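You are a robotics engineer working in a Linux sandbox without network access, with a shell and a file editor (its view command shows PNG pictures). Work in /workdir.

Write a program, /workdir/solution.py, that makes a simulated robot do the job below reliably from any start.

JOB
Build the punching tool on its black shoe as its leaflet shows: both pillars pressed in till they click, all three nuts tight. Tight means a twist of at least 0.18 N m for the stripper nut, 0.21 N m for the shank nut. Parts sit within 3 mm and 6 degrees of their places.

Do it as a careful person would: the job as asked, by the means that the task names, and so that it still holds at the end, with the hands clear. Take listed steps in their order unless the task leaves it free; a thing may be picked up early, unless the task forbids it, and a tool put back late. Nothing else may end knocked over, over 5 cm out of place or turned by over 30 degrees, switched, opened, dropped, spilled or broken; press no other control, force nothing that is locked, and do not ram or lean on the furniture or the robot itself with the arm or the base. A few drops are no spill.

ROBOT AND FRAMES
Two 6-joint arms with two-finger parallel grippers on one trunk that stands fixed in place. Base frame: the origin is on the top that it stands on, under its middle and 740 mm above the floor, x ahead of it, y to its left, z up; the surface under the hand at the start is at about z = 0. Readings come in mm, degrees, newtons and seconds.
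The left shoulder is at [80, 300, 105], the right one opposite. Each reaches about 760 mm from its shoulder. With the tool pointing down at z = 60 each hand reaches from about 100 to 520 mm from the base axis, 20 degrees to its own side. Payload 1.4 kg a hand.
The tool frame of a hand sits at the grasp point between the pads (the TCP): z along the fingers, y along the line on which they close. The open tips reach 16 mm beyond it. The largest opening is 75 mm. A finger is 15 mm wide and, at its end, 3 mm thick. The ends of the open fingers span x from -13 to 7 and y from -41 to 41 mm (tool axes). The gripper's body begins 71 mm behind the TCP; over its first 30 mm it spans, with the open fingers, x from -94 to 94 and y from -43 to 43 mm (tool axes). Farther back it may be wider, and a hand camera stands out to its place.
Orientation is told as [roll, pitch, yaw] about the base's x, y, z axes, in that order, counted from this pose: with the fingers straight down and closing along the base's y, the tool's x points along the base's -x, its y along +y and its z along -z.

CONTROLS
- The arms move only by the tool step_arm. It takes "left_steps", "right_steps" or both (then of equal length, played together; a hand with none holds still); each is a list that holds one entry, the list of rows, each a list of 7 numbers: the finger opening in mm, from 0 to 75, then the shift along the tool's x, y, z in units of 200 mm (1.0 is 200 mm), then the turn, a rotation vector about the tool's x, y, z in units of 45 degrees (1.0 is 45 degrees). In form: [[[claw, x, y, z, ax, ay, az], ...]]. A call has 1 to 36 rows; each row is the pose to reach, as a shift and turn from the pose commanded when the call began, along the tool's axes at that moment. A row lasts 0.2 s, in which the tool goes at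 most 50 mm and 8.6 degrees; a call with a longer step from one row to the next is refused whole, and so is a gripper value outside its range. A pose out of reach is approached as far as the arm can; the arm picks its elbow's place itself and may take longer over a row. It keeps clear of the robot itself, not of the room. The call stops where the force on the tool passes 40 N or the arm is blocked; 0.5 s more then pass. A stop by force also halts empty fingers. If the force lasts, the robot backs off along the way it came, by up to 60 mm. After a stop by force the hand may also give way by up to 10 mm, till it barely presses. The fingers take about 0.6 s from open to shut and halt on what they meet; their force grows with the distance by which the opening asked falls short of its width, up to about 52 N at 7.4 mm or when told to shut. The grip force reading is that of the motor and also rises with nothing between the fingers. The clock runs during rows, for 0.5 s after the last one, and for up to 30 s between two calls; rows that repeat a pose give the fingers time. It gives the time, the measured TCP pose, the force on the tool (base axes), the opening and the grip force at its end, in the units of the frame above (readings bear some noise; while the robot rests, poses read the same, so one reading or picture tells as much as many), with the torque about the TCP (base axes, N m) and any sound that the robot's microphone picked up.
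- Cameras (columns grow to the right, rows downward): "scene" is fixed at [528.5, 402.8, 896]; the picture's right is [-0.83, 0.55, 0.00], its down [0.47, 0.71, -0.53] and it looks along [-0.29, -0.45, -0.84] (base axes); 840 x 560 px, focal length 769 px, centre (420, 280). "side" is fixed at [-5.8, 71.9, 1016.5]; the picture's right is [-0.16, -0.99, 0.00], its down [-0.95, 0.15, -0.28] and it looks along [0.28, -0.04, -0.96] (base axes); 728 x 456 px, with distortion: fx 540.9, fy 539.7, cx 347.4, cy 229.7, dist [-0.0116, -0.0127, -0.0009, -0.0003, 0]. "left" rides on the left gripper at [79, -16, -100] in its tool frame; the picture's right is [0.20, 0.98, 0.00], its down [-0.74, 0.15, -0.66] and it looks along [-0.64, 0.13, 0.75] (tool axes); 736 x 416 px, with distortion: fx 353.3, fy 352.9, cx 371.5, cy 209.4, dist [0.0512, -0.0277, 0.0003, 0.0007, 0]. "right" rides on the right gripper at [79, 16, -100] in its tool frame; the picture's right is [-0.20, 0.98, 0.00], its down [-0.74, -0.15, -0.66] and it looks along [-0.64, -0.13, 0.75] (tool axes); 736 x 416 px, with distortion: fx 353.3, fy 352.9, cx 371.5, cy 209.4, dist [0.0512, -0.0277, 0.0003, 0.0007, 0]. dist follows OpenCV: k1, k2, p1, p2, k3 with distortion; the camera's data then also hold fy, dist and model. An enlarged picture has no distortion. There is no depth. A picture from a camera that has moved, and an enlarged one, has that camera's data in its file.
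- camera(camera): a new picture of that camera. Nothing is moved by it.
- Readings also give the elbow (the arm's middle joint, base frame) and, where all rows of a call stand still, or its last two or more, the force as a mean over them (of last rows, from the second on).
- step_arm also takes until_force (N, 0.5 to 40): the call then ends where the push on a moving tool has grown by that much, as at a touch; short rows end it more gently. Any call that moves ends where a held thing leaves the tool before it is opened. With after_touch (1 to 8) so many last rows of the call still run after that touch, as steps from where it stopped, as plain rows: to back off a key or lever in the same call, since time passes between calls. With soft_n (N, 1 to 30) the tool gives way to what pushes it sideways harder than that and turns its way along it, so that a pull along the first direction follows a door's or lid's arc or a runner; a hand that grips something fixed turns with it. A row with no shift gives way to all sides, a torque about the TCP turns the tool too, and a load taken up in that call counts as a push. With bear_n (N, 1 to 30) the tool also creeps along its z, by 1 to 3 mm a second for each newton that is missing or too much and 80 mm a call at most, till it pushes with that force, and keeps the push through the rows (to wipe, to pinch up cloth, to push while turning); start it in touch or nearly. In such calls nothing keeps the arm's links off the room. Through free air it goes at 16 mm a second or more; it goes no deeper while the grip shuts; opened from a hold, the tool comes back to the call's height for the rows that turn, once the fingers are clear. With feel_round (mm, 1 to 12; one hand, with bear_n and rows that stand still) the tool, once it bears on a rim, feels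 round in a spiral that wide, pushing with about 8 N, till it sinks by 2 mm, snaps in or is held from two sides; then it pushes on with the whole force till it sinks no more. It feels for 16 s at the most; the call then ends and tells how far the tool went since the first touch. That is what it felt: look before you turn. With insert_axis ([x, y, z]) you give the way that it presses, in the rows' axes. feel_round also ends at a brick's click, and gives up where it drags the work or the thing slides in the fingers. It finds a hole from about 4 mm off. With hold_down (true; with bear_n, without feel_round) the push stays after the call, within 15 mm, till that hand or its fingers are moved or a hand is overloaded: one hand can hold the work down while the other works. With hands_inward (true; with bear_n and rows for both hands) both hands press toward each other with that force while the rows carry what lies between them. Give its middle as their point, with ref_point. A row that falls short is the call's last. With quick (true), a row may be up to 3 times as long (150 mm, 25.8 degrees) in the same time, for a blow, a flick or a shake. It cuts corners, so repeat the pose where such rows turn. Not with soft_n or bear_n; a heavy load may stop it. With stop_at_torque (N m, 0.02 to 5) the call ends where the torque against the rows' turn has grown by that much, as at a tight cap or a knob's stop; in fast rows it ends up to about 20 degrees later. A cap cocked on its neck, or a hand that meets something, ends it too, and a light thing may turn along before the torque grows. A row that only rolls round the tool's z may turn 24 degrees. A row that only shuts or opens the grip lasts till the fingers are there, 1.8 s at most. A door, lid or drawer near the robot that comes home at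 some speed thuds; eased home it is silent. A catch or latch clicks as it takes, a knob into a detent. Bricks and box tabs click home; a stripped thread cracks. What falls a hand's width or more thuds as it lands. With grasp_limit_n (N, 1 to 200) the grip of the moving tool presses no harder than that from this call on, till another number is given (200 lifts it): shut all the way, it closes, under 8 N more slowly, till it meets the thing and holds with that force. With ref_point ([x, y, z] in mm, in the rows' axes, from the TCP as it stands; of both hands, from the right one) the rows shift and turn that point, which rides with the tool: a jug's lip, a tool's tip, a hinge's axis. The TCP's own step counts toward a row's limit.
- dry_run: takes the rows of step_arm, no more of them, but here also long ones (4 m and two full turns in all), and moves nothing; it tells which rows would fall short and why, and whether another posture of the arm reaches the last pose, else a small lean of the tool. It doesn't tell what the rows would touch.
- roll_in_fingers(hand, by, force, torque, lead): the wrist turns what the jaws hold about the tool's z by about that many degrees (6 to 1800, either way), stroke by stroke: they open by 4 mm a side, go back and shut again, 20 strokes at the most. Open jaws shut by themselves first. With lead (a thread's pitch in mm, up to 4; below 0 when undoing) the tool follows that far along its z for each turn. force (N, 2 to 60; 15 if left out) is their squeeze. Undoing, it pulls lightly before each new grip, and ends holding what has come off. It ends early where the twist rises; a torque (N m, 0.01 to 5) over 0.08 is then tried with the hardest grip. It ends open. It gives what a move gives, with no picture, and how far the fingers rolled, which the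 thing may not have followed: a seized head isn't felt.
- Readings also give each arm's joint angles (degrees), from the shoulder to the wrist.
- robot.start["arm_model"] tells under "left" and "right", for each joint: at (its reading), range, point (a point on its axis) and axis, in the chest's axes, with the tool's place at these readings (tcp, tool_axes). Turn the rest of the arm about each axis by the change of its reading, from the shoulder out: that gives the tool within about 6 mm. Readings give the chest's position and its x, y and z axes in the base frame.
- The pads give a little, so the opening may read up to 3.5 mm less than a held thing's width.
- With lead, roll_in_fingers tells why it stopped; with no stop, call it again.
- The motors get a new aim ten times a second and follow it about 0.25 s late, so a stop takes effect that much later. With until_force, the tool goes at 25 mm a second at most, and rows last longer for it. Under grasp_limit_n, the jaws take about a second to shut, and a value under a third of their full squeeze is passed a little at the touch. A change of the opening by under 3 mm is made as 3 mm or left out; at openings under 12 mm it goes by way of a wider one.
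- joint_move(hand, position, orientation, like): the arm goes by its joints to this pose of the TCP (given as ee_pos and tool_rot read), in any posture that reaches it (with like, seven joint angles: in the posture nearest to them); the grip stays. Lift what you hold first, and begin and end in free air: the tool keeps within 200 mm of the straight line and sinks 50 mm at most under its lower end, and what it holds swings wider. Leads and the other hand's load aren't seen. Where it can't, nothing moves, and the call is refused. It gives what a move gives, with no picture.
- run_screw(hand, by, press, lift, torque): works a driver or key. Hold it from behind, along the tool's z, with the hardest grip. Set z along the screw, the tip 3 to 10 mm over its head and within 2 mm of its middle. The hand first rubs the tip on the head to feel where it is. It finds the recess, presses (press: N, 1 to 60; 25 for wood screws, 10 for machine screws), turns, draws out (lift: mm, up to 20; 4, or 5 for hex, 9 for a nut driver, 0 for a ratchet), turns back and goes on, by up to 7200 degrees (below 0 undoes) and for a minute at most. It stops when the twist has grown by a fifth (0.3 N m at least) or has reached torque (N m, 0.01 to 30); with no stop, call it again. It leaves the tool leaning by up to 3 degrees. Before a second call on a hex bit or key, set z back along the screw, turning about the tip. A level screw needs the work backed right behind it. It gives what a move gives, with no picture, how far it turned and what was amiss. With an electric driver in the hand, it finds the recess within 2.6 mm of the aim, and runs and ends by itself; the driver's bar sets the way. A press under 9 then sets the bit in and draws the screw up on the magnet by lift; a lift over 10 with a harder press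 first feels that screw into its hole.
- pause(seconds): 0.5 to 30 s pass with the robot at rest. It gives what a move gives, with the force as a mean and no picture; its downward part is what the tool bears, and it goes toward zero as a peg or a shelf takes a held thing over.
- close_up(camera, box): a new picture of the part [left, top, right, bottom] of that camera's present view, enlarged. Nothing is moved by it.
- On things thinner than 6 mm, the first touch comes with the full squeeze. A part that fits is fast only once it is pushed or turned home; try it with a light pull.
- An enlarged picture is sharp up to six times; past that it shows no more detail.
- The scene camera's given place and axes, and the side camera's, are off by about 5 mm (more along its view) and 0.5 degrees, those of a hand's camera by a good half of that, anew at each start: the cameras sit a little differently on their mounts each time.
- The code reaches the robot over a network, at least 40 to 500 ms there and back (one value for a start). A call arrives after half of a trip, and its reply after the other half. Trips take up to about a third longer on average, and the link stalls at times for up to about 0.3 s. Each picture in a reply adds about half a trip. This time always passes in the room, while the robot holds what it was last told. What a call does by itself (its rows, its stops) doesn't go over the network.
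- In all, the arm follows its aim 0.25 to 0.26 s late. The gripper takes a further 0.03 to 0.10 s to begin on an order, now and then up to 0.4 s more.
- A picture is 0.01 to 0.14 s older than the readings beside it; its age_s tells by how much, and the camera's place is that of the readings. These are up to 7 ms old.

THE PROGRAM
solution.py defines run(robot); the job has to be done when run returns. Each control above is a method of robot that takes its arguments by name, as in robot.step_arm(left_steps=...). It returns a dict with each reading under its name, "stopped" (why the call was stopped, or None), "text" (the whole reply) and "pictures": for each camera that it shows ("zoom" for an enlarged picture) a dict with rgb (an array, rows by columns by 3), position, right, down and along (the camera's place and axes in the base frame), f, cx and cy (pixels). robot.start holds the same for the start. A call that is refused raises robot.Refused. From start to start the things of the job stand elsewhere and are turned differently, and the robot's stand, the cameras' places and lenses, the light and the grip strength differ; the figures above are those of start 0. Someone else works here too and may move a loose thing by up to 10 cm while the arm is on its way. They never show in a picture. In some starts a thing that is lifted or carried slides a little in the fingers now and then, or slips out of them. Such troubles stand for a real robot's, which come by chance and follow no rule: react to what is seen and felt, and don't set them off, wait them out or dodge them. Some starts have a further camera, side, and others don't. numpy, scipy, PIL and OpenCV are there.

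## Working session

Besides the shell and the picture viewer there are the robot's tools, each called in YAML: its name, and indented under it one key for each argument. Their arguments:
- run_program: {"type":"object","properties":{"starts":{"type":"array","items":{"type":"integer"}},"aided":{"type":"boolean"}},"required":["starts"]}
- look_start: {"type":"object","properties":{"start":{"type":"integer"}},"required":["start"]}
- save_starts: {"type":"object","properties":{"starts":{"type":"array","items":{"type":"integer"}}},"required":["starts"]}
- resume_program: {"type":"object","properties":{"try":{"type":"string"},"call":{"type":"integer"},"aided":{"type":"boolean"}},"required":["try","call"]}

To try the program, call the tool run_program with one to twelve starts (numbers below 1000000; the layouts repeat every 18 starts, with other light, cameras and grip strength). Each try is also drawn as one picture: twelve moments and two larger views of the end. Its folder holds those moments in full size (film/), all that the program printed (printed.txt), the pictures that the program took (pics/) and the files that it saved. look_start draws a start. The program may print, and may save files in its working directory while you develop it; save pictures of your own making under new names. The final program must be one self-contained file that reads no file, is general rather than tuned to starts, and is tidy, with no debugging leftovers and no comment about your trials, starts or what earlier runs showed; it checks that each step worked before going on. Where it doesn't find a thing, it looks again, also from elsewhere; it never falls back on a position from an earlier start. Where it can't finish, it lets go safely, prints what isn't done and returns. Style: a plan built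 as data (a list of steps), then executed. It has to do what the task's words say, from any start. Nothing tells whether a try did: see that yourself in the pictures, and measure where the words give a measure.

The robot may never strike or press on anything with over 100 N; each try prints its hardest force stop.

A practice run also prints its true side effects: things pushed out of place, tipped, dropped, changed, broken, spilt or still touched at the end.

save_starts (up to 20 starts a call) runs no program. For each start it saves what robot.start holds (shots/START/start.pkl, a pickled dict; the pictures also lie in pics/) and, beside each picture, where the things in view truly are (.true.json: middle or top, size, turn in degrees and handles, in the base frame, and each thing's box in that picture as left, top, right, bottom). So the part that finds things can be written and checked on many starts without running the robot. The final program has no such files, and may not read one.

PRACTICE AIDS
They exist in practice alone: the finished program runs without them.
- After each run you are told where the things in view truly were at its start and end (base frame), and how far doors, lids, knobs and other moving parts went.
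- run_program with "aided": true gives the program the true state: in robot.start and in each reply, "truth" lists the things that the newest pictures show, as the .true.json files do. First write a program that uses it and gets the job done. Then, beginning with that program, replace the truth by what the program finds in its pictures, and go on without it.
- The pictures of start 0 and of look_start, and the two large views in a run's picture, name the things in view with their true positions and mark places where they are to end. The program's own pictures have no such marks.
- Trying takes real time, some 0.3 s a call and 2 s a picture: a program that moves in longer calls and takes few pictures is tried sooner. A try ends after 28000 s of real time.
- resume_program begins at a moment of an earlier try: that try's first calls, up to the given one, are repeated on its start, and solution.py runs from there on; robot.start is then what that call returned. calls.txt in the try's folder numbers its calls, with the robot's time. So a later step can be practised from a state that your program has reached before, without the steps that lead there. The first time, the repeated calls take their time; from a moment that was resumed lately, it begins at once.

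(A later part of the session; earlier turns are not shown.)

```bash
cd /workdir; cat src/g_cell.py src/h_grasp.py
```

```text
# ---------------------------------------------------------------- the work place: moving and looking

SEEN, SURE = .42, .54  # the share of its edges that a picture has to bear out for a known thing, and for a new one
PARKED = {'left': np.array([20, -45, 115, 70, 0, 0]) * DEG, 'right': np.array([-20, -45, 115, 70, 0, 0]) * DEG}


def about(point, step):
    """A step of six numbers along the base's axes, turning about a point."""
    return shift(*point) @ nudge(step) @ shift(*-point)


def backed_off(tool, rise):
    """Where the hand waits before it goes in to a grasp: above it, and back along its fingers."""
    return shift(z=.4 * rise) @ tool @ shift(z=-.6 * rise)


def on_table(stance, x, y, yaw):
    return shift(x, y) @ turn('z', yaw) @ stance


def levelled(thing):
    """The pose nearest to the thing's own in which it rests on the table."""
    if thing.propped:
        return thing.pose
    stance = min(thing.kind.stances, key=lambda stance: abs(stance[2, 2] - thing.pose[2, 2]))
    heading = thing.pose[:3, 0 if abs(stance[2, 2]) > .9 else 2]
    pose = on_table(stance, 0, 0, np.arctan2(heading[1], heading[0]))
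    return shift(*(thing.middle - Thing(thing.kind, pose).middle)[:2]) @ pose


def ways_to_rest(thing, sway):
    """Poses that a thing may truly be in, turned by up to sway, each with the point that it is propped about.

    A part on its side may lie end for end, and a long one may have one end propped up on a neighbour.
    """
    kind, pose = thing.kind, levelled(Thing(thing.kind, thing.pose))
    middle = Thing(kind, pose).middle
    steps = int(sway * kind.size.max() / 5) * (not (thing.upright and kind.round))
    yaws = np.linspace(-sway, sway, 2 * steps + 1) * (steps > 0)
    if thing.upright:
        pose = levelled(thing)
        return [(about(middle, [0, 0, 0, 0, 0, yaw]) @ pose, thing.middle if thing.propped else None) for yaw in yaws]
    ways = []
    for yaw in np.r_[yaws, yaws + np.pi]:
        flat = about(middle, [0, 0, 0, 0, 0, yaw]) @ pose
        ways.append((flat, None))
        for sign in (-1, 1) if kind.size[2] > 60 else ():
            end = middle + sign * flat[:3, 2] * kind.size[2] / 2
            ways.append((about(end, np.r_[0, 0, 0, .22 * sign * np.cross(UP, flat[:3, 2])]) @ flat, end))
    return ways


class Cell:
    """The robot and what is known of the things round it."""

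    def __init__(self, robot):
        self.robot, self.rng = robot, np.random.default_rng(0)
        self.arms = [Arm(robot, name) for name in SHOULDERS]
        self.cameras = [FixedCamera(robot, name) for name in ('side', 'scene') if name in robot.start['pictures']]
        self.anchor = None  # the shoe's place, as a mean over many views
        self.things = [Thing(POLE, np.eye(4))] + [Thing(FOOT, shift(*at[:2])) for at in SHOULDERS.values()]
        self.shoe_in_doubt = False
        self.last_seen = None  # where the part that has gone missing was
        self.fences = {SIDE_FENCE: shift(y=-490), BACKDROP: shift(x=400), UNSEEN: np.eye(4)}  # the arms keep out

    def all_of(self, kind):
        return [thing for thing in self.things if thing.kind is kind]

    def fitted(self):
        return [thing for thing in self.things if thing.seat is not None]

    def loose(self):
        return [thing for thing in self.things if thing.kind.grips and thing.seat is None]

    def all_but(self, thing):
        fences = [Thing(kind, pose) for kind, pose in self.fences.items()]
        return [other for other in self.things if other is not thing] + fences

    def lose(self, thing):
        """Forgets a part that is not where it was thought to be, so that it is looked for."""
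        self.things.remove(thing)
        self.last_seen = thing.middle

    @property
    def shoe(self):
        return self.all_of(SHOE)[0]

    def other(self, arm):
        return self.arms[arm is self.arms[0]]

    def move_thing(self, thing, pose):
        """Sets a thing's pose; what is fitted on the shoe goes along with it."""
        thing.pose = pose
        for part in self.fitted() if thing.kind is SHOE else ():
            part.pose = pose @ part.seat

    # ------------------------------------------------------------ moving

    def room(self, arm, opening):
        """Gives a function that tells for joint angles how far the arm is from everything."""
        things = self.all_but(arm.held)
        load = arm.held and (arm.held.kind, arm.hold)
        other = self.other(arm)
        far, far_radii = body_balls(other, other.joints, 75)
        far, far_radii = far[far_radii > 12], far_radii[far_radii > 12]

        def room(q):
            centres, radii = body_balls(arm, q, opening, load)
            gap = np.minimum(gaps(centres, radii, things), centres[..., 2] - radii).min(-1)
            big = radii > 8
            apart = norm(centres[..., big, None, :] - far, axis=-1) - radii[big, None] - far_radii
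            return np.minimum(gap, apart.min((-1, -2)) - 15)
        return room

    def travel(self, arm, goal, opening=None):
        """Takes the arm through free air to these joint angles."""
        opening = arm.opening if opening is None else opening
        room = self.room(arm, arm.width if arm.held else max(opening, arm.width))
        reply = arm.follow(find_way(arm, goal, room, self.rng), 30. if arm.held else 42., opening)
        if reply['stopped'] or abs(arm.joints - goal).max() > 4 * DEG:
            arm.reset_aim()
            raise Trouble(f"the {arm.name} arm was stopped on its way ({reply['stopped']})")

    def retreat(self, arm):
        """Draws the hand straight out from between things."""
        with contextlib.suppress(NoWay):
            for _ in range(5):
                if self.room(arm, arm.width)(arm.joints[None])[0] < 10 and arm.tool[2, 3] < 200:
                    arm.slide(shift(z=20) @ arm.tool if arm.held else backed_off(arm.tool, 25), 10)

    def park(self, arm):
        if abs(arm.joints - PARKED[arm.name]).max() > 5 * DEG:
            self.travel(arm, PARKED[arm.name])

    # ------------------------------------------------------------ looking

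    def snap(self, camera, points=None, margin=0.):
        """A close-up of the points, or the whole view, from an arm's camera or from a fixed one."""
        box = [0, 0, *camera.lens.size.tolist()]
        if points is not None:
            box = camera.lens.box_round(carry(inv(camera.eye), points), margin)
        view = View(self.robot.close_up(camera=camera.name, box=box)['pictures']['zoom'])
        camera.locate(view)
        view.screens = [screen for arm in self.arms for screen in arm.screens(view.pose)]
        return view

    def screens(self, view, thing):
        """The other things that may hide a part of this one."""
        eye, back = view.pose[:3, 3], inv(view.pose)
        way = unit(thing.middle - eye)
        return [(other.kind.shape, back @ other.pose, .5) for other in self.things if other is not thing
                and norm(np.cross(other.middle - eye, way)) < (norm(other.kind.size) + norm(thing.kind.size)) / 2]

    def match(self, views, thing, spread, search, pose=None, pivot=None):
        """Fits a thing (the shoe with all that is on it) to the views: its pose, covariance and support."""
        pose = thing.pose if pose is None else pose
        pivot, sightings = Thing(thing.kind, pose).middle if pivot is None else pivot, []
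        group = [(thing, pose)] + [(part, pose @ part.seat) for part in self.fitted() if thing.kind is SHOE]
        for view, (part, at) in itertools.product(views, group):
            sightings.append(Sighting(view, part.kind.shape, self.screens(view, part),
                                      lambda x, at=at, back=inv(view.pose): back @ about(pivot, x) @ at))
        reaches = NARROW if max(search, spread[2]) < 7 else WIDE if search else (16., 12., 9., *WIDE)
        x, covariance = fit(sightings, np.zeros(6), spread, search, reaches)
        support = sum(s.support * s.count for s in sightings) / max(sum(s.count for s in sightings), 30)
        return about(pivot, x) @ pose, covariance, support

    def settle(self, view, thing, doubt):
        """Fits a resting thing, known within doubt mm, from its few likeliest poses: support, pose and propped."""
        back, screens, starts, fits = inv(view.pose), self.screens(view, thing), [], []
        steps = np.arange(-doubt, doubt + .1, 1.5)
        slides = np.stack(np.meshgrid(steps, steps, 0.), -1).reshape(-1, 3)
        scale = max(2, round(1.3 * view.f / norm(thing.middle - view.pose[:3, 3])))
        for pose, pivot in ways_to_rest(thing, doubt / 50):
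            _, points, normals = view.outline(thing.kind.shape, back @ pose, screens)
            pixels = view.project(points[::2] + (slides @ back[:3, :3].T)[:, None])
            scores = view.edge_score(pixels, normals[::2], scale).sum(1) / (len(points) + 40)
            starts += [(scores[k], slides[k], pose, pivot) for k in np.argsort(-scores)[:3]]
        starts.sort(key=lambda start: -start[0])
        level = [start for start in starts if start[3] is None]
        for _, slide, pose, pivot in level[:5] + [start for start in starts if start[3] is not None][:4]:
            propped = pivot is not None
            spread = [3, 3, 4 if propped and thing.upright else .8, *[.07 if propped else .012] * 2, .05]
            pose, _, support = self.match([view], thing, spread, 0, shift(*slide) @ pose,
                                          pivot + slide if propped else None)
            raised = Thing(thing.kind, pose).middle[2] - Thing(thing.kind, levelled(Thing(thing.kind, pose))).middle[2]
            fits.append((support - .08 * propped, pose, propped and raised > 4))
        return max(fits, key=lambda fit: fit[0])

    def look_at(self, arm, thing, doubt, enough=SEEN):
        """Measures anew where a thing rests, which is known within doubt mm. Tells whether it is there."""
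        support, pose, propped = self.settle(self.snap(arm, thing.corners, doubt + 4), thing, doubt)
        if support > enough:
            thing.propped = propped
            self.move_thing(thing, pose)
        return support > enough

    def find_shoe(self, view):
        """Measures the shoe as this hand sees it now; the arm's errors make that differ a little from its anchor."""
        self.move_thing(self.shoe, self.anchor)
        pose, covariance, support = self.match([view], self.shoe, [2, 2, 1, .005, .005, .01], 6)
        if support < SEEN:
            self.shoe_in_doubt = True
            raise Trouble('the shoe is not where it was')
        self.move_thing(self.shoe, pose)
        if np.trace(covariance[:3, :3]) < .2:
            self.anchor = self.anchor @ nudge(step_of(inv(self.anchor) @ pose) * [.3, .3, 0, 0, 0, .3])

    def check_seat(self, arm, thing, lead_in):
        """Tells whether a part is seen on its seat or stuck above it; a stuck one counts as loose again."""
        view = self.snap(arm, np.vstack([self.shoe.corners, thing.corners]), 6)
        self.find_shoe(view)
        fits = [self.match([view], thing, [.7, .7, 2, .015, .015, .015], 0, shift(z=rise) @ thing.pose)
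                for rise in range(0, lead_in + 6, 4)]
        rises = [pose[2, 3] - thing.pose[2, 3] for pose, _, _ in fits]
        best = np.argmax([support - .15 * (rise > 3.5) for (_, _, support), rise in zip(fits, rises)])
        pose, _, support = fits[best]
        if support > SEEN and rises[best] > 3.5:
            thing.pose, thing.seat, thing.propped = pose, None, True
        return support > SEEN

    def lookouts(self, arm, suits):
        """Joint angles, well clear of everything, at which the pose of the hand's camera suits."""
        q = self.rng.uniform(JOINT_LOW + 7 * DEG, JOINT_HIGH - 7 * DEG, (60000, 6)) * [.4, 1, 1, 1, .7, 1]
        q[:, 0] += -25 * DEG if arm.name == 'left' else 25 * DEG
        tools = forward(arm.base, q)
        keep = (tools[:, 2, 3] > 100) & (tools[:, 2, 2] < -.2) & (arm.spare(q) > 4 * DEG)
        q = q[keep][suits(tools[keep] @ arm.mount)][:500]
        return q[self.room(arm, arm.width)(q) > 22] if len(q) else q

    def viewpoints(self, arm, thing, near, far):
        """Joint angles at which the hand's camera has a thing in plain view, from near to far mm away."""
        def suits(cameras):
            sight = thing.middle - cameras[:, :3, 3]
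            ahead = np.einsum('nij,ni->nj', cameras[:, :3, :3], unit(sight))
            return ((near < norm(sight, axis=1)) & (norm(sight, axis=1) < far) & (unit(sight)[:, 2] < -.6)
                    & (ahead[:, 2] > .85) & (abs(ahead[:, 1] + .27) < .12))
        return self.lookouts(arm, suits)

    # ------------------------------------------------------------ calibrating

    def calibrate_mount(self, arm):
        """Finds where the hand's camera truly sits, from the outlines of the fingers."""
        view = self.snap(arm)
        view.screens = []
        fingers = copy.copy(hand_shape(arm.width))
        fingers.hulls = []
        sighting = Sighting(view, fingers, (), lambda x: inv(arm.given_mount @ nudge(x)))
        x, _ = fit([sighting], np.zeros(6), [3, 3, 3, .005, .005, .005], search=9)
        arm.mount = arm.given_mount @ nudge(x)
        return sighting.support

    def calibrate(self, arm, records, count=7):
        """Looks at the shoe from several sides and works out the errors of the arm's readings."""
        choices = self.viewpoints(arm, self.shoe, 190, 310)
        choices = choices[np.argsort(forward(arm.base, choices)[:, 2, 2])[:max(2 * count, len(choices) * 2 // 3)]]
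        taken = [choices[np.argmin(norm(choices - arm.joints, axis=1))]]
        while len(taken) < count:
            taken.append(choices[np.argmax(norm((choices[:, None] - taken) * [2, 1, 1, 1.5, 1.5, .7], axis=2).min(1))])
        known = len(records)
        while taken:
            self.travel(arm, taken.pop(int(np.argmin(abs(np.array(taken) - arm.joints).max(1)))))
            doubt = 40. if len(records) - known < 2 else 18.
            view = self.snap(arm, self.shoe.corners, doubt)
            pose, covariance, support = self.match([view], self.shoe, [doubt] * 3 + [.06] * 3, doubt)
            if support > .5:
                frame = inv(view.pose) @ shift(*Thing(SHOE, pose).middle)
                records.append((arm, arm.motors + arm.slack, inv(view.pose) @ pose, frame, covariance))
                self.solve_errors(records)
        if len(records) - known < count - 2:
            raise Trouble(f'the {arm.name} hand does not see the shoe')

    def solve_errors(self, records):
        """The errors of both arms and the shoe's place that explain the recorded sightings best."""
        def misses(x):
            shoe = on_table(SHOE.standing, *x[30:])
            out = [(x[:30] - np.tile(ERROR_USUAL, 2)) / np.tile(ERROR_SPREAD, 2), (x[30:] - start[30:]) / [15, 15, .1]]
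            for arm, motors, seen, frame, covariance in records:
                errors = x[:15] if arm is self.arms[0] else x[15:30]
                camera = forward(arm.base_for(errors), motors + arm.error(motors, errors)) @ arm.mount
                miss = step_of(inv(frame) @ inv(camera) @ shoe @ inv(seen) @ frame)
                out.append(np.linalg.solve(np.linalg.cholesky(covariance + np.diag([.3, .3, .3, 8e-6, 8e-6, 8e-6])), miss))
            return np.concatenate(out)

        pose = self.shoe.pose
        start = np.r_[self.arms[0].errors, self.arms[1].errors, pose[:2, 3], np.arctan2(pose[1, 0], pose[0, 0])]
        x = least_squares(misses, start, loss='soft_l1', f_scale=2., x_scale='jac', max_nfev=12).x
        self.arms[0].errors, self.arms[1].errors = x[:15], x[15:30]
        self.anchor = on_table(SHOE.standing, *x[30:])
        self.move_thing(self.shoe, self.anchor)
        for foot, arm in zip(self.all_of(FOOT), self.arms):
            foot.pose = shift(*arm.base[:2, 3])
        return misses(x)


# ---------------------------------------------------------------- choosing grasps

APPROACH, HOVER = 50., 15.


class Grasp:
    """A way to hold a kind of part: at one of its grips, leaning by tilt about the line of closing."""

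    def __init__(self, kind, height, width, depth, tilt):
        self.kind, self.width, self.tilt = kind, width, tilt
        self.hand = shift(z=height) @ turn('y', tilt) @ TOOL_DOWN @ shift(z=depth - 16)


@functools.cache
def grasps_for(kind):
    """All grasps in which the hand touches the part with its pads alone."""
    tilts = np.arange(-135, 136, 5 if kind is SHANK else 7.5) * DEG
    grasps = [Grasp(kind, *grip, tilt) for grip in kind.grips for tilt in tilts]

    def fits(grasp):
        balls = hand_balls('left', grasp.width + 2)
        return (kind.shape.distance(carry(grasp.hand, balls[:, :3])) > balls[:, 3]).all()
    return list(filter(fits, grasps))


class Options:
    """How well an arm can hold a part at a pose, for each grasp and each spin round the part's axis.

    rise is how far the hand has to move off from there: straight up if it carries the part.
    """

    def __init__(self, arm, grasps, pose, things, rise, carried):
        kind = grasps[0].kind
        spins = np.arange(0, 360, 15 if kind.round and pose[2, 2] > .9 else 180) * DEG
        if pose[2, 2] < .9:
            spins = (spins + np.array([[0], [-15], [15]]) * DEG).ravel()
        self.tools = pose @ turn('z', spins) @ np.array([grasp.hand for grasp in grasps])[:, None]
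        above = shift(z=rise) @ self.tools if carried else backed_off(self.tools, rise)
        q = joints_for(arm.base, np.array([self.tools, above]))
        spare = arm.spare(q).min(0)
        self.cost = np.where((spare > 2 * DEG) & (self.tools[..., 2, 2] < -.1), 0., np.inf)
        self.opening = np.zeros(self.cost.shape)
        widths = np.array([grasp.width for grasp in grasps])[:, None] + self.opening
        for width in np.unique(widths):
            live = np.isfinite(self.cost) & (widths == width)
            if live.any():
                self.cost[live], self.opening[live] = self.crowding(arm, q[:, live], width, things, carried)
        self.cost += (np.exp(-spare.clip(0) / (6 * DEG)) * 3 + 2 * (1 + self.tools[..., 2, 2])
                      + 12 * self.tools[..., 2, 1] ** 2 + 6 * (1 + (self.tools @ arm.mount)[..., 2, 2]) ** 2)
        self.best = self.cost.min(1)

    @staticmethod
    def crowding(arm, q, width, things, carried):
        """The cost of the nearness of other things, and the opening that suits it."""
        costs, openings = [], width + np.array([9.] if carried else [20., 13., 8.])
        for opening in openings:
            centres, radii = body_balls(arm, q, opening)
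            gap, floor = gaps(centres, radii, things), centres[..., 2] - radii
            fingers = gap[..., radii < 6].min((0, 2))
            body = np.minimum(gap, floor)[..., radii > 6].min((0, 2))
            cost = 4 * np.exp(-fingers.clip(0) / 2.5) + 4 * np.exp(-body.clip(0) / 7) + 8 / (opening - width)
            costs.append(np.where((fingers > .3) & (body > 2) & (floor.min((0, 2)) > .2), cost, np.inf))
        return np.min(costs, 0), openings[np.argmin(costs, 0)]
```

```bash
cd /workdir; cat src/j_skills.py src/k_plan.py
```

```text
# ---------------------------------------------------------------- taking parts and setting them down

def best_tool(cell, arm, grasp, thing, pose, rise, carried, inertia=.5):
    """The tool pose and opening for a grasp of a thing at this pose; inertia favours the arm's present posture."""
    options = Options(arm, [grasp], pose, cell.all_but(thing), rise, carried)
    detour = np.nan_to_num(abs(joints_for(arm.base, options.tools[0]) - arm.joints).max(1))
    best = np.argmin(options.cost[0] + inertia * detour)
    if not np.isfinite(options.cost[0, best]):
        raise Trouble(f'the {arm.name} hand has no room to hold the {thing.kind.name}')
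    return options.tools[0, best], options.opening[0, best]


def check_hold(arm, view):
    """Measures how the part lies in the fingers: as it was gripped, or else where it has slid to."""
    thing, hold = arm.held, arm.gripped
    middle = hold[:3, :3] @ thing.kind.middle + hold[:3, 3]
    sighting = Sighting(view, thing.kind.shape, (), lambda x: inv(arm.mount) @ about(middle, x) @ hold)
    x, _ = fit([sighting], np.zeros(6), [2, 1, .7, .008, .008, .015], 4)
    support = sighting.support
    slid, _ = fit([sighting], np.zeros(6), [8, 1, 8, .008, .15, .015], 16, WIDE)
    if sighting.support > support + .15:
        x, support, arm.gripped = slid, sighting.support, about(middle, slid) @ hold
        arm.grasp = copy.copy(arm.grasp)
        arm.grasp.hand = inv(arm.gripped)
    if support < .4:
        raise Trouble(f'the {thing.kind.name} is not seen in the fingers')
    arm.hold = about(middle, x) @ hold
    thing.pose = arm.tool @ arm.hold


def take(cell, arm, thing, grasp):
    """Picks a part up. Tells False, with the hand empty, if it was not quite where it was expected."""
    cell.park(cell.other(arm))
    tool, opening = best_tool(cell, arm, grasp, thing, levelled(thing), APPROACH, False)
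    cell.travel(arm, joints_for(arm.base, backed_off(tool, APPROACH)), opening)
    expected = thing.middle
    if not cell.look_at(arm, thing, 12):
        if not inspect(cell, thing):
            cell.lose(thing)
        return False
    if norm(thing.middle - expected) > 8:
        return False
    fingers = carry(tool, hand_balls(arm.name, round(opening))[:, :3])
    for other in cell.loose() + cell.all_of(RACK):
        if other is not thing and gaps(fingers, 0., [other]).min() < 14:
            cell.look_at(arm, other, 6, SURE)
    tool, opening = best_tool(cell, arm, grasp, thing, levelled(thing), APPROACH, False, inertia=20)
    tool = thing.pose @ inv(levelled(thing)) @ tool
    way = joints_for(arm.base, np.array([backed_off(tool, rise) for rise in (42, 30, 20, 10, 0)]))
    if not abs(way[0] - arm.joints).max() < 12 * DEG or np.isnan(way).any():
        return False
    if arm.follow(way, 10, opening)['stopped']:
        raise Trouble(f'the hand met something on its way to the {thing.kind.name}')
    arm.grip(0, grasp_limit_n=200)
    if abs(arm.width + 1 - grasp.width) > 3.5:
        raise Trouble(f'the fingers missed the {thing.kind.name}')
    thing.pose, thing.propped = tool @ inv(grasp.hand), False
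    arm.held, arm.grasp = thing, grasp
    arm.hold = arm.gripped = inv(arm.tool) @ thing.pose
    arm.slide(shift(z=APPROACH - 8) @ arm.tool)
    check_hold(arm, cell.snap(arm, thing.corners, 8))
    return True


def lined_up(arm, tool, target):
    """The tool pose near this one that brings the held part onto the target's axis."""
    part = tool @ arm.hold
    if arm.held.kind.round:
        target = pose_of((swing(part[:3, 2], target[:3, 2]) @ part)[:3, :3], target[:3, 3])
    elif target[:3, 0] @ part[:3, 0] < 0:
        target = target @ turn('z', np.pi)
    return target @ inv(arm.hold)


def sink(arm, force, way, **options):
    """Lets the hand go straight down by up to way mm, pressing with this force."""
    down = (arm.tool[:3, :3].T @ -UP).tolist()
    return arm.play(np.tile(arm.aim, (int(np.clip(5 + way / 2.4, 5, 36)), 1)),
                    bear_n=force, insert_axis=down, **options)


def let_go(arm, rise):
    arm.held = None
    arm.grip(min(arm.width + 10, 75))
    arm.reset_aim()
    arm.slide(backed_off(arm.tool, rise), 10)


def set_down(cell, arm, rest):
    """Lays or stands the held part on the table."""
    thing = arm.held
    tool = lined_up(arm, best_tool(cell, arm, arm.grasp, thing, rest, 30, True)[0], rest)
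    cell.travel(arm, joints_for(arm.base, shift(z=30) @ tool))
    with contextlib.suppress(Trouble):
        check_hold(arm, cell.snap(arm, thing.corners, 8))
    arm.slide(shift(z=5) @ lined_up(arm, tool, rest), 10)
    sink(arm, 3, 6)
    let_go(arm, APPROACH)
    thing.pose = rest
    if not cell.look_at(arm, thing, 12) and not inspect(cell, thing):
        cell.lose(thing)


def put_aside(cell, arm):
    """Sets the held part down wherever that is easiest."""
    rests = free_rests(cell, arm.held)
    costs = [Options(arm, [arm.grasp], rest, cell.all_but(arm.held), 30, True).best[0] for rest in rests]
    if not np.isfinite(costs).any():
        raise Trouble(f'there is no place to put the {arm.held.kind.name} down')
    set_down(cell, arm, rests[np.argmin(costs)])


def insert(cell, arm, seat, lead_in):
    """Sets the held part on its seat, which it begins to enter lead_in mm higher."""
    thing, shoe = arm.held, cell.shoe
    tool = best_tool(cell, arm, arm.grasp, thing, shoe.pose @ seat, lead_in + HOVER, True)[0]

    def over(rise):
        return lined_up(arm, tool, shoe.pose @ shift(z=rise) @ seat)

    def height():
        return (inv(shoe.pose @ seat) @ thing.pose)[2, 3]

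    cell.travel(arm, joints_for(arm.base, over(lead_in + HOVER)))
    for _ in range(3):
        for rise in (HOVER - 6, 3):
            view = cell.snap(arm, np.vstack([shoe.corners, thing.corners]), 6)
            check_hold(arm, view)
            cell.find_shoe(view)
            arm.slide(over(lead_in + rise), 5)
        for force in (4, 6, 8):
            sink(arm, force, height(), grasp_limit_n=200 if force < 5 else 14)
            if height() < thing.kind.drop + min(4, lead_in / 2):
                let_go(arm, APPROACH)
                thing.seat, thing.pose = seat, shoe.pose @ seat
                return
        arm.reset_aim()
        arm.grip(0, grasp_limit_n=200)
        arm.slide(shift(z=lead_in + HOVER - height()) @ arm.tool, 8)
    raise Trouble(f'the {thing.kind.name} does not go onto its seat')


# ---------------------------------------------------------------- pressing and screwing

def press_home(cell, pillar):
    """Presses on a pillar's top with the shut fingers till it clicks."""
    pushes = [Grasp(PILLAR, PILLAR.size[2], 0, 0, tilt * DEG) for tilt in (0, -12, 12)]
    for push in pushes:
        push.hand = push.hand @ shift(x=4 * np.sign(push.tilt))
    arm, push = min(itertools.product(cell.arms, pushes), key=lambda pair: 12 * abs(pair[1].tilt) + Options(
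        pair[0], pair[1:], pillar.pose, cell.all_but(pillar), HOVER, True).best[0])
    cell.park(cell.other(arm))
    touch = inv(cell.shoe.pose) @ best_tool(cell, arm, push, pillar, pillar.pose, HOVER, True)[0]
    cell.travel(arm, joints_for(arm.base, shift(z=HOVER) @ cell.shoe.pose @ touch), 0)
    cell.find_shoe(cell.snap(arm, np.vstack([cell.shoe.corners, pillar.corners]), 6))
    arm.slide(shift(z=3) @ cell.shoe.pose @ touch, 6)
    arm.heard = ''
    for force in (8, 14, 20, 25, 30, 30):
        sink(arm, force, 6)
        if 'snap' in arm.heard:
            break
    arm.play(joints_for(arm.base, shift(z=np.linspace(4, force, 4)) @ forward(arm.base, arm.aim)))
    arm.reset_aim()
    arm.slide(shift(z=HOVER) @ cell.shoe.pose @ touch, 10)
    if 'snap' not in arm.heard:
        raise Trouble('the pillar does not click')


def widest_sweep(cell, nut, opening):
    """The arm and the lean of its hand that turn the nut farthest in one stroke, and the spins, clockwise."""
    spins, ways = np.arange(360, -360, -5) * DEG, []
    for arm, tilt in itertools.product(cell.arms, np.array([0, -10, 10, -20, 20]) * DEG):
        hand = Grasp(nut.kind, nut.kind.knurl + 5, 0, 5, tilt).hand
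        tools = nut.pose @ turn('z', spins) @ hand
        q = joints_for(arm.base, np.array([shift(z=-8) @ tools, shift(z=4) @ tools, shift(z=HOVER) @ tools]))
        free = (arm.spare(q) > [[2 * DEG], [2 * DEG], [0]]).all(0)
        if free.any():
            centres, radii = body_balls(arm, q[1, free], opening)
            free[free] = gaps(centres, radii, cell.all_but(nut)).min(1) > 2
        runs = np.split(np.arange(len(spins)), np.flatnonzero(np.diff(free)) + 1)
        ways += [(np.ptp(spins[run]) - 3 * abs(tilt), arm, hand, spins[run])
                 for run in runs if free[run[0]] and len(run) > 12]
    if not ways:
        raise NoWay(f'no hand can turn the {nut.kind.name}')
    return max(ways, key=lambda way: way[0])[1:]


class Screwing:
    """A hand that turns a nut about the nut's own axis, stroke by stroke."""

    def __init__(self, cell, nut, seat, pitch):
        self.cell, self.nut, self.seat, self.pitch = cell, nut, seat, pitch
        self.wide = nut.kind.size[0] + 16
        self.arm, self.hand, self.spins = widest_sweep(cell, nut, self.wide)

    def tools(self, spins, drop=0.):
        return (self.cell.shoe.pose @ self.nut.seat @ shift(z=-np.linspace(0, drop, len(spins)))
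                @ turn('z', spins) @ self.hand)

    def go_in(self):
        cell, arm = self.cell, self.arm
        cell.park(cell.other(arm))
        cell.travel(arm, joints_for(arm.base, shift(z=HOVER) @ self.tools(self.spins)[0]), self.wide)
        cell.find_shoe(cell.snap(arm, np.vstack([cell.shoe.corners, self.nut.corners]), 6))
        arm.slide(self.tools(self.spins)[0], 8)

    def shut(self, force):
        self.arm.grip(0, grasp_limit_n=force)
        if abs(self.arm.width + 2 - self.nut.kind.size[0]) > 3.5:
            raise Trouble(f'the fingers missed the {self.nut.kind.name}')

    def go_back(self):
        arm = self.arm
        arm.grip(self.wide)
        path = joints_for(arm.base, self.tools(self.spins))
        arm.play(arm.aims_for(path[np.argmin(abs(path - arm.joints).max(1))::-1], 20, 22 * DEG), quick=True)

    def run(self):
        """One quick stroke with a light grip. Tells whether the nut held against it."""
        arm, nut = self.arm, self.nut
        self.shut(25)
        drop = min(self.pitch * np.ptp(self.spins) / (2 * np.pi), nut.seat[2, 3] - self.seat[2, 3])
        aims = arm.aims_for(joints_for(arm.base, self.tools(self.spins, drop)), 40, 16 * DEG)
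        held = 'torque' in (arm.play(aims, stop_at_torque=.15, quick=True)['stopped'] or '')
        nut.seat = shift(z=-drop * (not held)) @ nut.seat
        self.go_back()
        return held

    def wring(self, torque):
        """Turns in small steps with the full grip. Tells whether the twist passed the torque by a margin."""
        arm, twists = self.arm, [0.]
        self.shut(200)
        for tool in self.tools(self.spins[0] - np.arange(1, 20) * 3 * DEG):
            aim = arm.aims_for([joints_for(arm.base, tool)], 40)[-1]
            twists.append(arm.play([aim, aim])[arm.name + '_ft_torque'][2])
            if min(twists[-2:]) > torque + .14:
                break
        self.go_back()
        return np.minimum(twists[1:], twists[:-1]).max() > torque + .09


def screw_down(cell, nut, seat, pitch, torque):
    """Runs a nut down its thread to this seat and tightens it by the torque."""
    hand = Screwing(cell, nut, seat, pitch)
    hand.go_in()
    turns = (nut.seat[2, 3] - seat[2, 3]) / pitch + 3
    tight = any(hand.run() and hand.wring(torque) for _ in range(int(turns * 2 * np.pi / np.ptp(hand.spins)) + 1))
    hand.arm.slide(shift(z=HOVER + 5) @ hand.arm.tool, 10)
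    if not tight:
        raise Trouble(f'the {nut.kind.name} does not get tight')
    nut.seat, nut.pose = seat, cell.shoe.pose @ seat


# ---------------------------------------------------------------- the steps of the job

def mount(cell, kind, seats, lead_in):
    """Brings a loose part of this kind to a seat that is still free; it begins to enter lead_in mm above it."""
    taken = [thing.seat[:2, 3] for thing in cell.fitted() if thing.kind is kind]
    seats = [seat for seat in seats if not any(np.allclose(seat[:2, 3], place) for place in taken)]
    for _ in range(10):
        find_parts(cell)
        leg = next_leg(cell, [thing for thing in cell.loose() if thing.kind is kind], seats, lead_in)
        arm, thing = leg.arm, leg.thing
        if not take(cell, arm, thing, leg.grasp):
            continue
        if leg.end.seat is None:
            set_down(cell, arm, leg.end.pose)
            continue
        insert(cell, arm, leg.end.seat, lead_in)
        look = functools.partial(cell.check_seat, thing=thing, lead_in=lead_in)
        if not look(arm) and not inspect(cell, thing, look, tries=3):
            cell.lose(thing)
        elif thing.seat is not None:
            return
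    raise Trouble(f'the {kind.name} does not get to its seat')


def not_yet_fast(cell, kind):
    return next(thing for thing in cell.fitted() if thing.kind is kind and not thing.fast)


def tighten(cell, kind, height, pitch, torque):
    nut = not_yet_fast(cell, kind)
    screw_down(cell, nut, shift(*nut.seat[:2, 3], height), pitch, torque)
    nut.fast = True


def click_in(cell, height):
    pillar = not_yet_fast(cell, PILLAR)
    press_home(cell, pillar)
    pillar.seat, pillar.fast = shift(*pillar.seat[:2, 3], height), True
    pillar.pose = cell.shoe.pose @ pillar.seat


def clear_hands(cell):
    for arm in cell.arms:
        cell.park(arm)


def recover(cell):
    """Gets both hands free and empty after a step has gone wrong."""
    for arm in cell.arms:
        arm.reset_aim()
        if arm.held and arm.width < arm.grasp.width - 7:
            cell.lose(arm.held)
            arm.held = None
        if not arm.held and 3 < arm.width < 65 and arm.opening < 3:
            arm.grip(arm.width + 10)
        cell.retreat(arm)
        if arm.held:
            put_aside(cell, arm)
    clear_hands(cell)
    if cell.shoe_in_doubt:
        find_shoe_again(cell)


Step = collections.namedtuple('Step', 'what action arguments', defaults=[()])
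STUDS = [shift(0, sign * STUD_Y, 50) for sign in (-1, 1)]
BORES = [shift(sign * BORE_X, 0, 6) for sign in (-1, 1)]
COLLARS = [shift(sign * BORE_X, 0, 24) for sign in (-1, 1)]

PLAN = [
    Step('find the shoe', get_bearings),
    Step('find the parts', find_parts),
    Step('set the die into the shoe', mount, (DIE, [shift(z=10)], 10)),
    Step('lay the stripper bar on the studs', mount, (BAR, [shift(z=34) @ turn('z', np.pi / 2)], 21)),
    Step('put on the first stripper nut', mount, (NUT, STUDS, 5)),
    Step('tighten the first stripper nut', tighten, (NUT, 44, 1., .18)),
    Step('put on the second stripper nut', mount, (NUT, STUDS, 5)),
    Step('tighten the second stripper nut', tighten, (NUT, 44, 1., .18)),
    Step('stand the first pillar in its bore', mount, (PILLAR, BORES, 14)),
    Step('press the first pillar till it clicks', click_in, (5,)),
    Step('stand the second pillar in its bore', mount, (PILLAR, BORES, 14)),
    Step('press the second pillar till it clicks', click_in, (5,)),
    Step('slip the first spring over its pillar', mount, (SPRING, COLLARS, 80)),
    Step('slip the second spring over its pillar', mount, (SPRING, COLLARS, 80)),
    Step('slide the punch plate onto the pillars', mount, (PLATE, [shift(z=68)], 36)),
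    Step('drop the punch through the plate', mount, (PUNCH, [shift(z=39)], 55)),
    Step('put on the shank nut', mount, (SHANK, [shift(z=91)], 13)),
    Step('tighten the shank nut', tighten, (SHANK, 85, 1.5, .21)),
    Step('take the hands clear', clear_hands),
]
ATTEMPTS = 5


def carry_out(cell, step):
    """Tries a step, and again after putting right what went wrong. Tells whether it got done."""
    for attempt in range(ATTEMPTS):
        try:
            if attempt:
                recover(cell)
            step.action(cell, *step.arguments)
            return True
        except (Trouble, cell.robot.Refused) as trouble:
            print(f'{step.what}: {trouble}')
    return False


def run(robot):
    cell = Cell(robot)
    for done, step in enumerate(PLAN):
        if not carry_out(cell, step):
            with contextlib.suppress(Trouble, robot.Refused):
                recover(cell)
            print('Not done:', '; '.join(step.what for step in PLAN[done:]))
            return
    print('The punching tool is built.')
```

```bash
cd /workdir; cat src/gs_survey.py src/c_parts.py
```

```text
# ---------------------------------------------------------------- finding the things

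ZONE = (-50, 560, -530, 330)  # where parts may lie: from x, to x, from y, to y
STOCK = {PLATE: 1, RACK: 1, PUNCH: 1, BAR: 1, NUT: 2, SPRING: 2, SHANK: 1, PILLAR: 2, DIE: 1}  # plainest first


def zone_grid(pitch):
    x, y = np.mgrid[ZONE[0]:ZONE[1]:pitch, ZONE[2]:ZONE[3]:pitch].reshape(2, -1)
    return np.c_[x, y, 0 * x]


def plain_view(cell, arm, q, spots):
    """Which spots the hand's camera sees from near enough and from well above, at these joint angles."""
    camera = forward(arm.base, q) @ arm.mount
    screens = [(thing.kind.shape, inv(camera) @ thing.pose, 10.) for thing in cell.things if thing.kind.size[2] > 90]
    sight = camera[:3, 3] - spots
    near = (norm(sight, axis=1) < 500) & (unit(sight)[:, 2] > .6)
    screens.append((hand_shape(round(arm.width)), inv(arm.mount), 6.))
    near[near] = arm.lens.shows(carry(inv(camera), spots[near]), screens, border=45)
    return near


def scan(cell, middle=(0, 0), reach=np.inf):
    """Views from a tour on which the hands' cameras get to see the table round a middle."""
    spots, views = zone_grid(28.) + 10 * UP, []
    spots = spots[(norm(spots[:, :2] - middle, axis=1) < reach) & (gaps(spots, 0., cell.things) > 0)]
    for arm in cell.arms:
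        own = spots[(spots[:, 1] > -30) == (arm.name == 'left')]

        def suits(cameras):
            eyes, sights = cameras[:, :3, 3], cameras[:, :3, :3] @ unit(np.array([0, -.25, 1]))
            aims = eyes - sights * eyes[:, 2:] / sights[:, 2:].clip(None, -.1)
            return (eyes[:, 2] > 220) & (eyes[:, 2] < 420) & (sights[:, 2] < -.75) & (KDTree(own).query(aims)[0] < 60)

        if len(own) > 2:
            cell.park(cell.other(arm))
            stops = cell.lookouts(arm, suits)
            seen = np.array([plain_view(cell, arm, q, own) for q in stops]).reshape(len(stops), len(own))
            while seen.sum(1).max(initial=0) > 2:
                best = np.argmax(seen.sum(1) / (3 + abs(stops - arm.joints).max(1)))
                with contextlib.suppress(NoWay):
                    cell.travel(arm, stops[best])
                    views.append(cell.snap(arm))
                    seen &= ~seen[best]
                seen[best] = False
    return views


def open_table(view, things):
    """A chart, in cells of 5 pixels, of where the view shows the table free of the robot and these things."""
    rows, columns = np.mgrid[2:view.size[1]:5, 2:view.size[0]:5]
    rays = np.c_[(np.c_[columns.ravel(), rows.ravel()] - view.centre) / view.f, np.ones(rows.size)]
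    points = rays * ((2 - view.pose[2, 3]) / np.minimum(rays @ view.pose[2, :3], -.2))[:, None]
    screens = [(thing.kind.shape, inv(view.pose) @ thing.pose, 2.) for thing in things]
    return np.pad(view.shows(points, screens, 0).reshape(rows.shape), 1)


def guesses(view, kind, stance, known):
    """(score, pose) for places, clear of the known things, at which the view may show a thing of this kind."""
    back, grain = inv(view.pose), max(2., norm(kind.size) / 60)
    places, middle = zone_grid(1.25 * grain), Thing(kind, stance).middle
    ahead = carry(back, places + middle)
    keep = view.shows(ahead, border=0, whole=True) & (ahead[:, 2] < grain * view.f)
    if not keep.any():
        return []
    zoom = view.f / np.median(ahead[keep, 2])
    scale, coloured = max(1, round(grain * zoom)), view.has_colour(kind.colour, zoom)
    share = cv2.blur(coloured, (1 + int(kind.size.min() * zoom),) * 2)
    keep &= share[cells_of(view.project(ahead), 1, share)] > .25
    if not keep.any():
        return []
    free = open_table(view, known)
    places = places[keep & free[cells_of(view.project(ahead), 5, free)]]
    sweep = (-.3, .3) if kind is LEAFLET else (0, 2 * np.pi if stance is kind.lying else 1e-3 if kind.round else np.pi)
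    tiles, found = places // (60 * grain), []
    for tile, yaw in itertools.product(np.unique(tiles, axis=0), np.arange(*sweep, 4 * grain / kind.size.max())):
        group = places[(tiles == tile).all(1)]
        centre = group.mean(0)
        _, points, normals = view.outline(kind.shape, back @ on_table(stance, *centre[:2], yaw), whole=True)
        thin = 1 + len(points) // 70
        pixels = view.project(points[::thin] + ((group - centre) @ back[:3, :3].T)[:, None])
        shown = free[cells_of(pixels, 5, free)]
        inner = coloured[cells_of(.6 * pixels + .4 * pixels.mean(1, keepdims=True), 1, coloured)]
        edges = view.edge_score(pixels, normals[::thin], scale)
        score = (edges * shown).sum(1) * (inner * shown).sum(1) / (.25 + .75 * shown).sum(1) ** 2
        found.append((score.max(), on_table(stance, *group[score.argmax(), :2], yaw)))
    return found


def best_guess(views, kind, stances, known, refused=()):
    """The thing of this kind that the views most likely show, apart from the known and the refused ones."""
    found = [guess for view in views for stance in stances for guess in guesses(view, kind, stance, known)]
    for score, pose in sorted(found, key=lambda guess: -guess[0]):
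        thing = Thing(kind, pose)
        core = carry(pose, (kind.shape.corners + 2 * kind.middle) / 3)
        if score > (.28 if kind is SHOE else .15) and gaps(core, 0., known).min() > 0 and not any(
                other.kind is kind and norm(other.middle - thing.middle) < 12 for other in refused):
            return thing


def inspect(cell, thing, look=None, tries=2):
    """Takes a close look at a thing, if need be again from another side. Tells whether it is truly there."""
    for arm in sorted(cell.arms, key=lambda arm: norm(thing.middle - arm.base[:3, 3])):
        cell.park(cell.other(arm))
        stops = cell.viewpoints(arm, thing, 150, 330)
        eyes = (forward(arm.base, stops) @ arm.mount)[:, :3, 3]
        points = carry(thing.pose, (thing.kind.shape.corners + thing.kind.middle) / 2)
        cost = abs(stops - arm.joints).max(1, initial=0) + norm(eyes - thing.middle, axis=1) / 80
        for other in cell.things:
            if other is not thing and norm(other.middle - thing.middle) < 200:
                own = carry(inv(other.pose), points)
                cost += [4 * other.kind.shape.hides(eye, own).mean() for eye in carry(inv(other.pose), eyes)]
        while tries and np.isfinite(cost).any():
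            best = np.argmin(cost)
            with contextlib.suppress(NoWay):
                cell.travel(arm, stops[best])
                if look(arm) if look else cell.look_at(arm, thing, 16, SURE):
                    return True
                tries -= 1
            cost[norm(eyes - eyes[best], axis=1) < 90] = np.inf
        if not tries:
            break
    return False


def missing(cell):
    return [kind for kind, count in STOCK.items() for _ in range(count - len(cell.all_of(kind)))]


def pick_out(cell, views, upset):
    """Guesses where the missing things are, also upset ones, and keeps those that a close look bears out."""
    refused = []
    for _ in range(3):
        new = []
        for kind in missing(cell):
            if kind is PUNCH and cell.all_of(RACK) and not any(other.kind is PUNCH for other in refused):
                thing = Thing(PUNCH, cell.all_of(RACK)[0].pose @ PUNCH.standing)
            else:
                known = cell.things + [Thing(BACKDROP, cell.fences[BACKDROP])]
                thing = best_guess(views, kind, kind.stances if upset else [kind.usual], known, refused)
            if thing:
                new.append(thing)
                cell.things.append(thing)
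        for thing in sorted(new, key=lambda thing: thing.middle[1]):
            if not inspect(cell, thing):
                cell.things.remove(thing)
                refused.append(thing)


def find_parts(cell):
    """Looks for whatever is missing: near where it was last seen, then all over the table."""
    first = cell.last_seen is None
    for attempt in range(3):
        if missing(cell):
            cell.fences[UNSEEN] = np.eye(4)
            views = scan(cell) if first or attempt else scan(cell, cell.last_seen[:2], 150)
            if first:
                place_fixtures(cell, views)
            pick_out(cell, views, upset=attempt or not first)
    cell.fences.pop(UNSEEN, None)
    if missing(cell):
        raise Trouble(f'the {missing(cell)[0].name} is not found')
    edge = min(thing.middle[1] for thing in cell.things) - 150
    cell.fences[SIDE_FENCE] = shift(y=min(cell.fences[SIDE_FENCE][1, 3], edge))


def place_fixtures(cell, views):
    """Measures the leaflet and the camera pole as the hands see them."""
    for thing in cell.all_of(LEAFLET) + cell.all_of(POLE):
        thing.pose = cell.match(views, thing, [12, 12, 7, 1e-3, 1e-3, .02], 0)[0]
        thing.pose = levelled(thing)
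        if thing.kind is LEAFLET:
            cell.fences[BACKDROP] = thing.pose


def find_landmark(cell, kind, known):
    """Looks for a large thing with the fixed cameras, and else with the hands'."""
    for look in (lambda: [cell.snap(camera) for camera in cell.cameras], lambda: scan(cell)):
        thing = best_guess(look(), kind, kind.stances, known)
        if thing:
            return thing
    raise Trouble(f'the {kind.name} is not found')


def find_shoe_again(cell):
    """Looks for a shoe that is no longer where it was."""
    shoe = cell.shoe
    if not inspect(cell, shoe):
        found = find_landmark(cell, SHOE, [thing for thing in cell.all_but(shoe) if thing.seat is None
                                           and thing.kind not in cell.fences]).pose
        cell.move_thing(shoe, found if found[:3, 0] @ shoe.pose[:3, 0] > 0 else found @ turn('z', np.pi))
        if not inspect(cell, shoe):
            raise Trouble('the shoe is not found')
    cell.anchor, cell.shoe_in_doubt = levelled(shoe), False


def get_bearings(cell):
    """Finds the leaflet and the shoe, and learns on the shoe by how much the arms' readings are off."""
    cell.things = [thing for thing in cell.things if thing.kind in (POLE, FOOT)]
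    for arm in cell.arms:
        cell.calibrate_mount(arm)
        cell.park(arm)
    for kind in (LEAFLET, SHOE):
        cell.things.append(find_landmark(cell, kind, cell.things))
    cell.fences[BACKDROP] = shift(x=-10) @ cell.all_of(LEAFLET)[0].pose
    records = []
    for arm in cell.arms:
        cell.calibrate(arm, records)
        cell.park(arm)


# ---------------------------------------------------------------- the things, as measured

SHOE_TOP, STUD_Y, BORE_X = 20., 30., 55.


def shoe_shape():
    shape = Shape(2.5).block((-75, -45, 0), (75, 45, SHOE_TOP)).ring(14, SHOE_TOP)
    for sign in (-1, 1):
        shape.ring(8.2, SHOE_TOP, sign * BORE_X)
        shape.lathe([(7, SHOE_TOP), (7, 34), (3, 34), (3, 53.5), (2, 55)], 0, sign * STUD_Y, (1, 4))
    return shape


def bar_shape():
    shape = Shape().block((-43, -13, 0), (43, 13, 10)).ring(4.5, 10)
    return shape.ring(3.7, 10, -STUD_Y).ring(3.7, 10, STUD_Y)


def plate_shape():
    shape = Shape(2.5).block((-75, -22, 0), (75, 22, 16)).lathe([(9.5, 16), (9.5, 26)], rings=(1,))
    return shape.ring(5.6, 26).ring(8.3, 16, -BORE_X).ring(8.3, 16, BORE_X)


def spring_shape():
    shape = Shape(1.5).lathe([(13, 3.5), (13, 41)], rings=())
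    shape.corners[:, 2] = np.repeat([0, 44], 4)
    for z, bulge in itertools.product((3.5, 41.2), (-2, 2)):
        shape.ring(10.85, z, bulge=bulge)
    return shape


def rack_shape():
    return Shape(2.5).block((-71, -20, 0), (71, 20, 34)).ring(8.7, 34, -48).ring(8.7, 34, 48)


def leaflet_shape(half):
    face = [(0, -half, 0), (0, half, 0), (150, half, 265), (150, -half, 265)]
    return Shape(8.).line(*face, face[0]).hull(face + [(193, -half, 0), (193, half, 0)])


@functools.cache
def hand_shape(opening):
    """The two fingers and the gripper's body in the tool frame, with the fingers' outlines."""
    shape = Shape(1.5)
    for sign in (-1, 1):
        def at(*corners):
            return [(x, sign * (y + opening / 2), z) for x, y, z in corners]
        shape.line(*at((7, 23, -50), (6.8, 7.2, -11.5), (6.3, 2.7, 16), (6.3, 0, 16),
                       (-5.7, 0, 16), (-25.8, 0, -10), (-43.2, 0, -35)))
        middle = [(6.8, 0, -11.5), (6.8, 7.2, -11.5), (-27, 0, -11.5), (-27, 7.2, -11.5)]
        upper = [(7, 0, -50), (7, 23, -50), (-60, 0, -50), (-60, 23, -50)]
        shape.hull(at((6.3, 0, 16), (6.3, 2.7, 16), (-5.7, 0, 16), (-5.7, 2.7, 16), *middle))
        shape.hull(at(*middle, *upper))
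        shape.hull(at(*upper, *itertools.product((7, -94), (0, 25), (-60, -72))))
    return shape.block((-94, -45, -100), (10, 45, -64), edges=False)


# colours: (brightness, redness, yellowness), as logarithms against the grey table
BLACK, STEEL, PAPER, WOOD = (-.95, 0, -.04), (.15, 0, .02), (.45, .02, .05), (0, .25, .36)
RED, ORANGE, YELLOW = (-.6, .88, .07), (-.2, .49, .46), (-.15, .22, .82)


class Kind:
    """What all things of one sort share. Their frame stands at the foot, with z up when fitted.

    grips: (height on the axis, width there, how far the fingertips reach past that point).
    lying: (height of the axis at the foot, its slope) for a round part on its side.
    """

    def __init__(self, name, shape, colour=None, grips=(), lying=None, lies=False, foot=0., drop=0., knurl=None):
        self.name, self.shape, self.colour = name, shape, colour
        self.grips, self.drop, self.knurl = grips, drop, knurl
        self.round = not shape.hulls
        self.middle = (shape.corners.min(0) + shape.corners.max(0)) / 2
        self.size = np.ptp(shape.corners, axis=0)
        self.standing = shift(z=foot)
        self.lying = lying and shift(-self.middle[2], 0, lying[0]) @ turn('y', np.pi / 2 + lying[1] * DEG)
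        self.stances = [self.standing] + ([self.lying] if lying else [])  # how it can rest on the table
        self.usual = self.lying if lies else self.standing


SHOE = Kind('shoe', shoe_shape(), BLACK)
RACK = Kind('rack', rack_shape(), WOOD)
LEAFLET = Kind('leaflet', leaflet_shape(210), PAPER)
DIE = Kind('die', Shape(1.5).lathe([(14, 0), (14, 21), (13, 22)]).ring(4.2, 22), STEEL, [(17.5, 27, 5)], (13.5, 0))
BAR = Kind('stripper bar', bar_shape(), ORANGE, [(5.5, 26, 4)])
NUT = Kind('stripper nut', Shape(1.5).lathe([(12.9, 4.3), (12.9, 13.5), (12.4, 14)], rings=(0, 2)).ring(3.9, 14),
           YELLOW, [(8, 25, 5)], knurl=4.5)
PILLAR = Kind('pillar', Shape(1.5).lathe([(8, 0), (8, 14), (12.8, 14), (12.8, 18), (8, 18), (8, 92.5), (5.5, 99)],
                                         rings=(0, 2, 3, 6)),
              STEEL, [(48, 16, 7), (62, 16, 7), (78, 16, 7)], (14.2, 3.8), lies=True)
SPRING = Kind('spring', spring_shape(), YELLOW, [(28, 25, 7)], (12.5, 0))
PLATE = Kind('punch plate', plate_shape(), RED, [(7.5, 44, 5.5)])
PUNCH = Kind('punch', Shape(1.).lathe([(4, 0), (4, 11), (5, 11), (5, 55), (7.5, 55), (7.5, 64.2), (6.7, 65)],
                                      rings=(4, 5, 6)), STEEL, [(61, 15, 4.5)], (4, -3.6), foot=4, drop=2)
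SHANK = Kind('shank nut', Shape(1.5).lathe([(15, 0), (15, 23), (13.5, 24.5), (9.5, 24.5), (9.5, 43.2), (8.5, 44.2)],
                                           rings=(0, 1, 2, 4, 5)).ring(11.2, 0),
             BLACK, [(14, 29, 7), (37, 18, 7)], (14.5, 0), lies=True, knurl=11)
POLE = Kind('camera pole', Shape(9.).lathe([(52, 0), (52, 45), (42, 45), (42, 80), (24, 80), (24, 900)]))
FOOT = Kind('foot of an arm', Shape(9.).block((-40, -102, 0), (40, 102, 6)).lathe([(48, 0), (48, 140)]))
BACKDROP = Kind('row of the leaflets', leaflet_shape(900))
SIDE_FENCE = Kind('end of the work place', Shape().block((-400, -99, 0), (900, 0, 700), edges=False))
UNSEEN = Kind('room of parts not yet seen', Shape().block((130, -520, 0), (600, 420, 70), edges=False))


class Thing:
    def __init__(self, kind, pose):
        self.kind, self.pose = kind, pose
        self.seat = None  # its pose in the shoe's frame, once it is fitted
        self.fast = False  # it has clicked in or is screwed tight
        self.propped = False  # it rests on something other than the table

    @property
    def middle(self):
        return self.pose[:3, :3] @ self.kind.middle + self.pose[:3, 3]

    @property
    def corners(self):
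        return carry(self.pose, self.kind.shape.corners)

    @property
    def upright(self):
        return self.pose[2, 2] > .9
```

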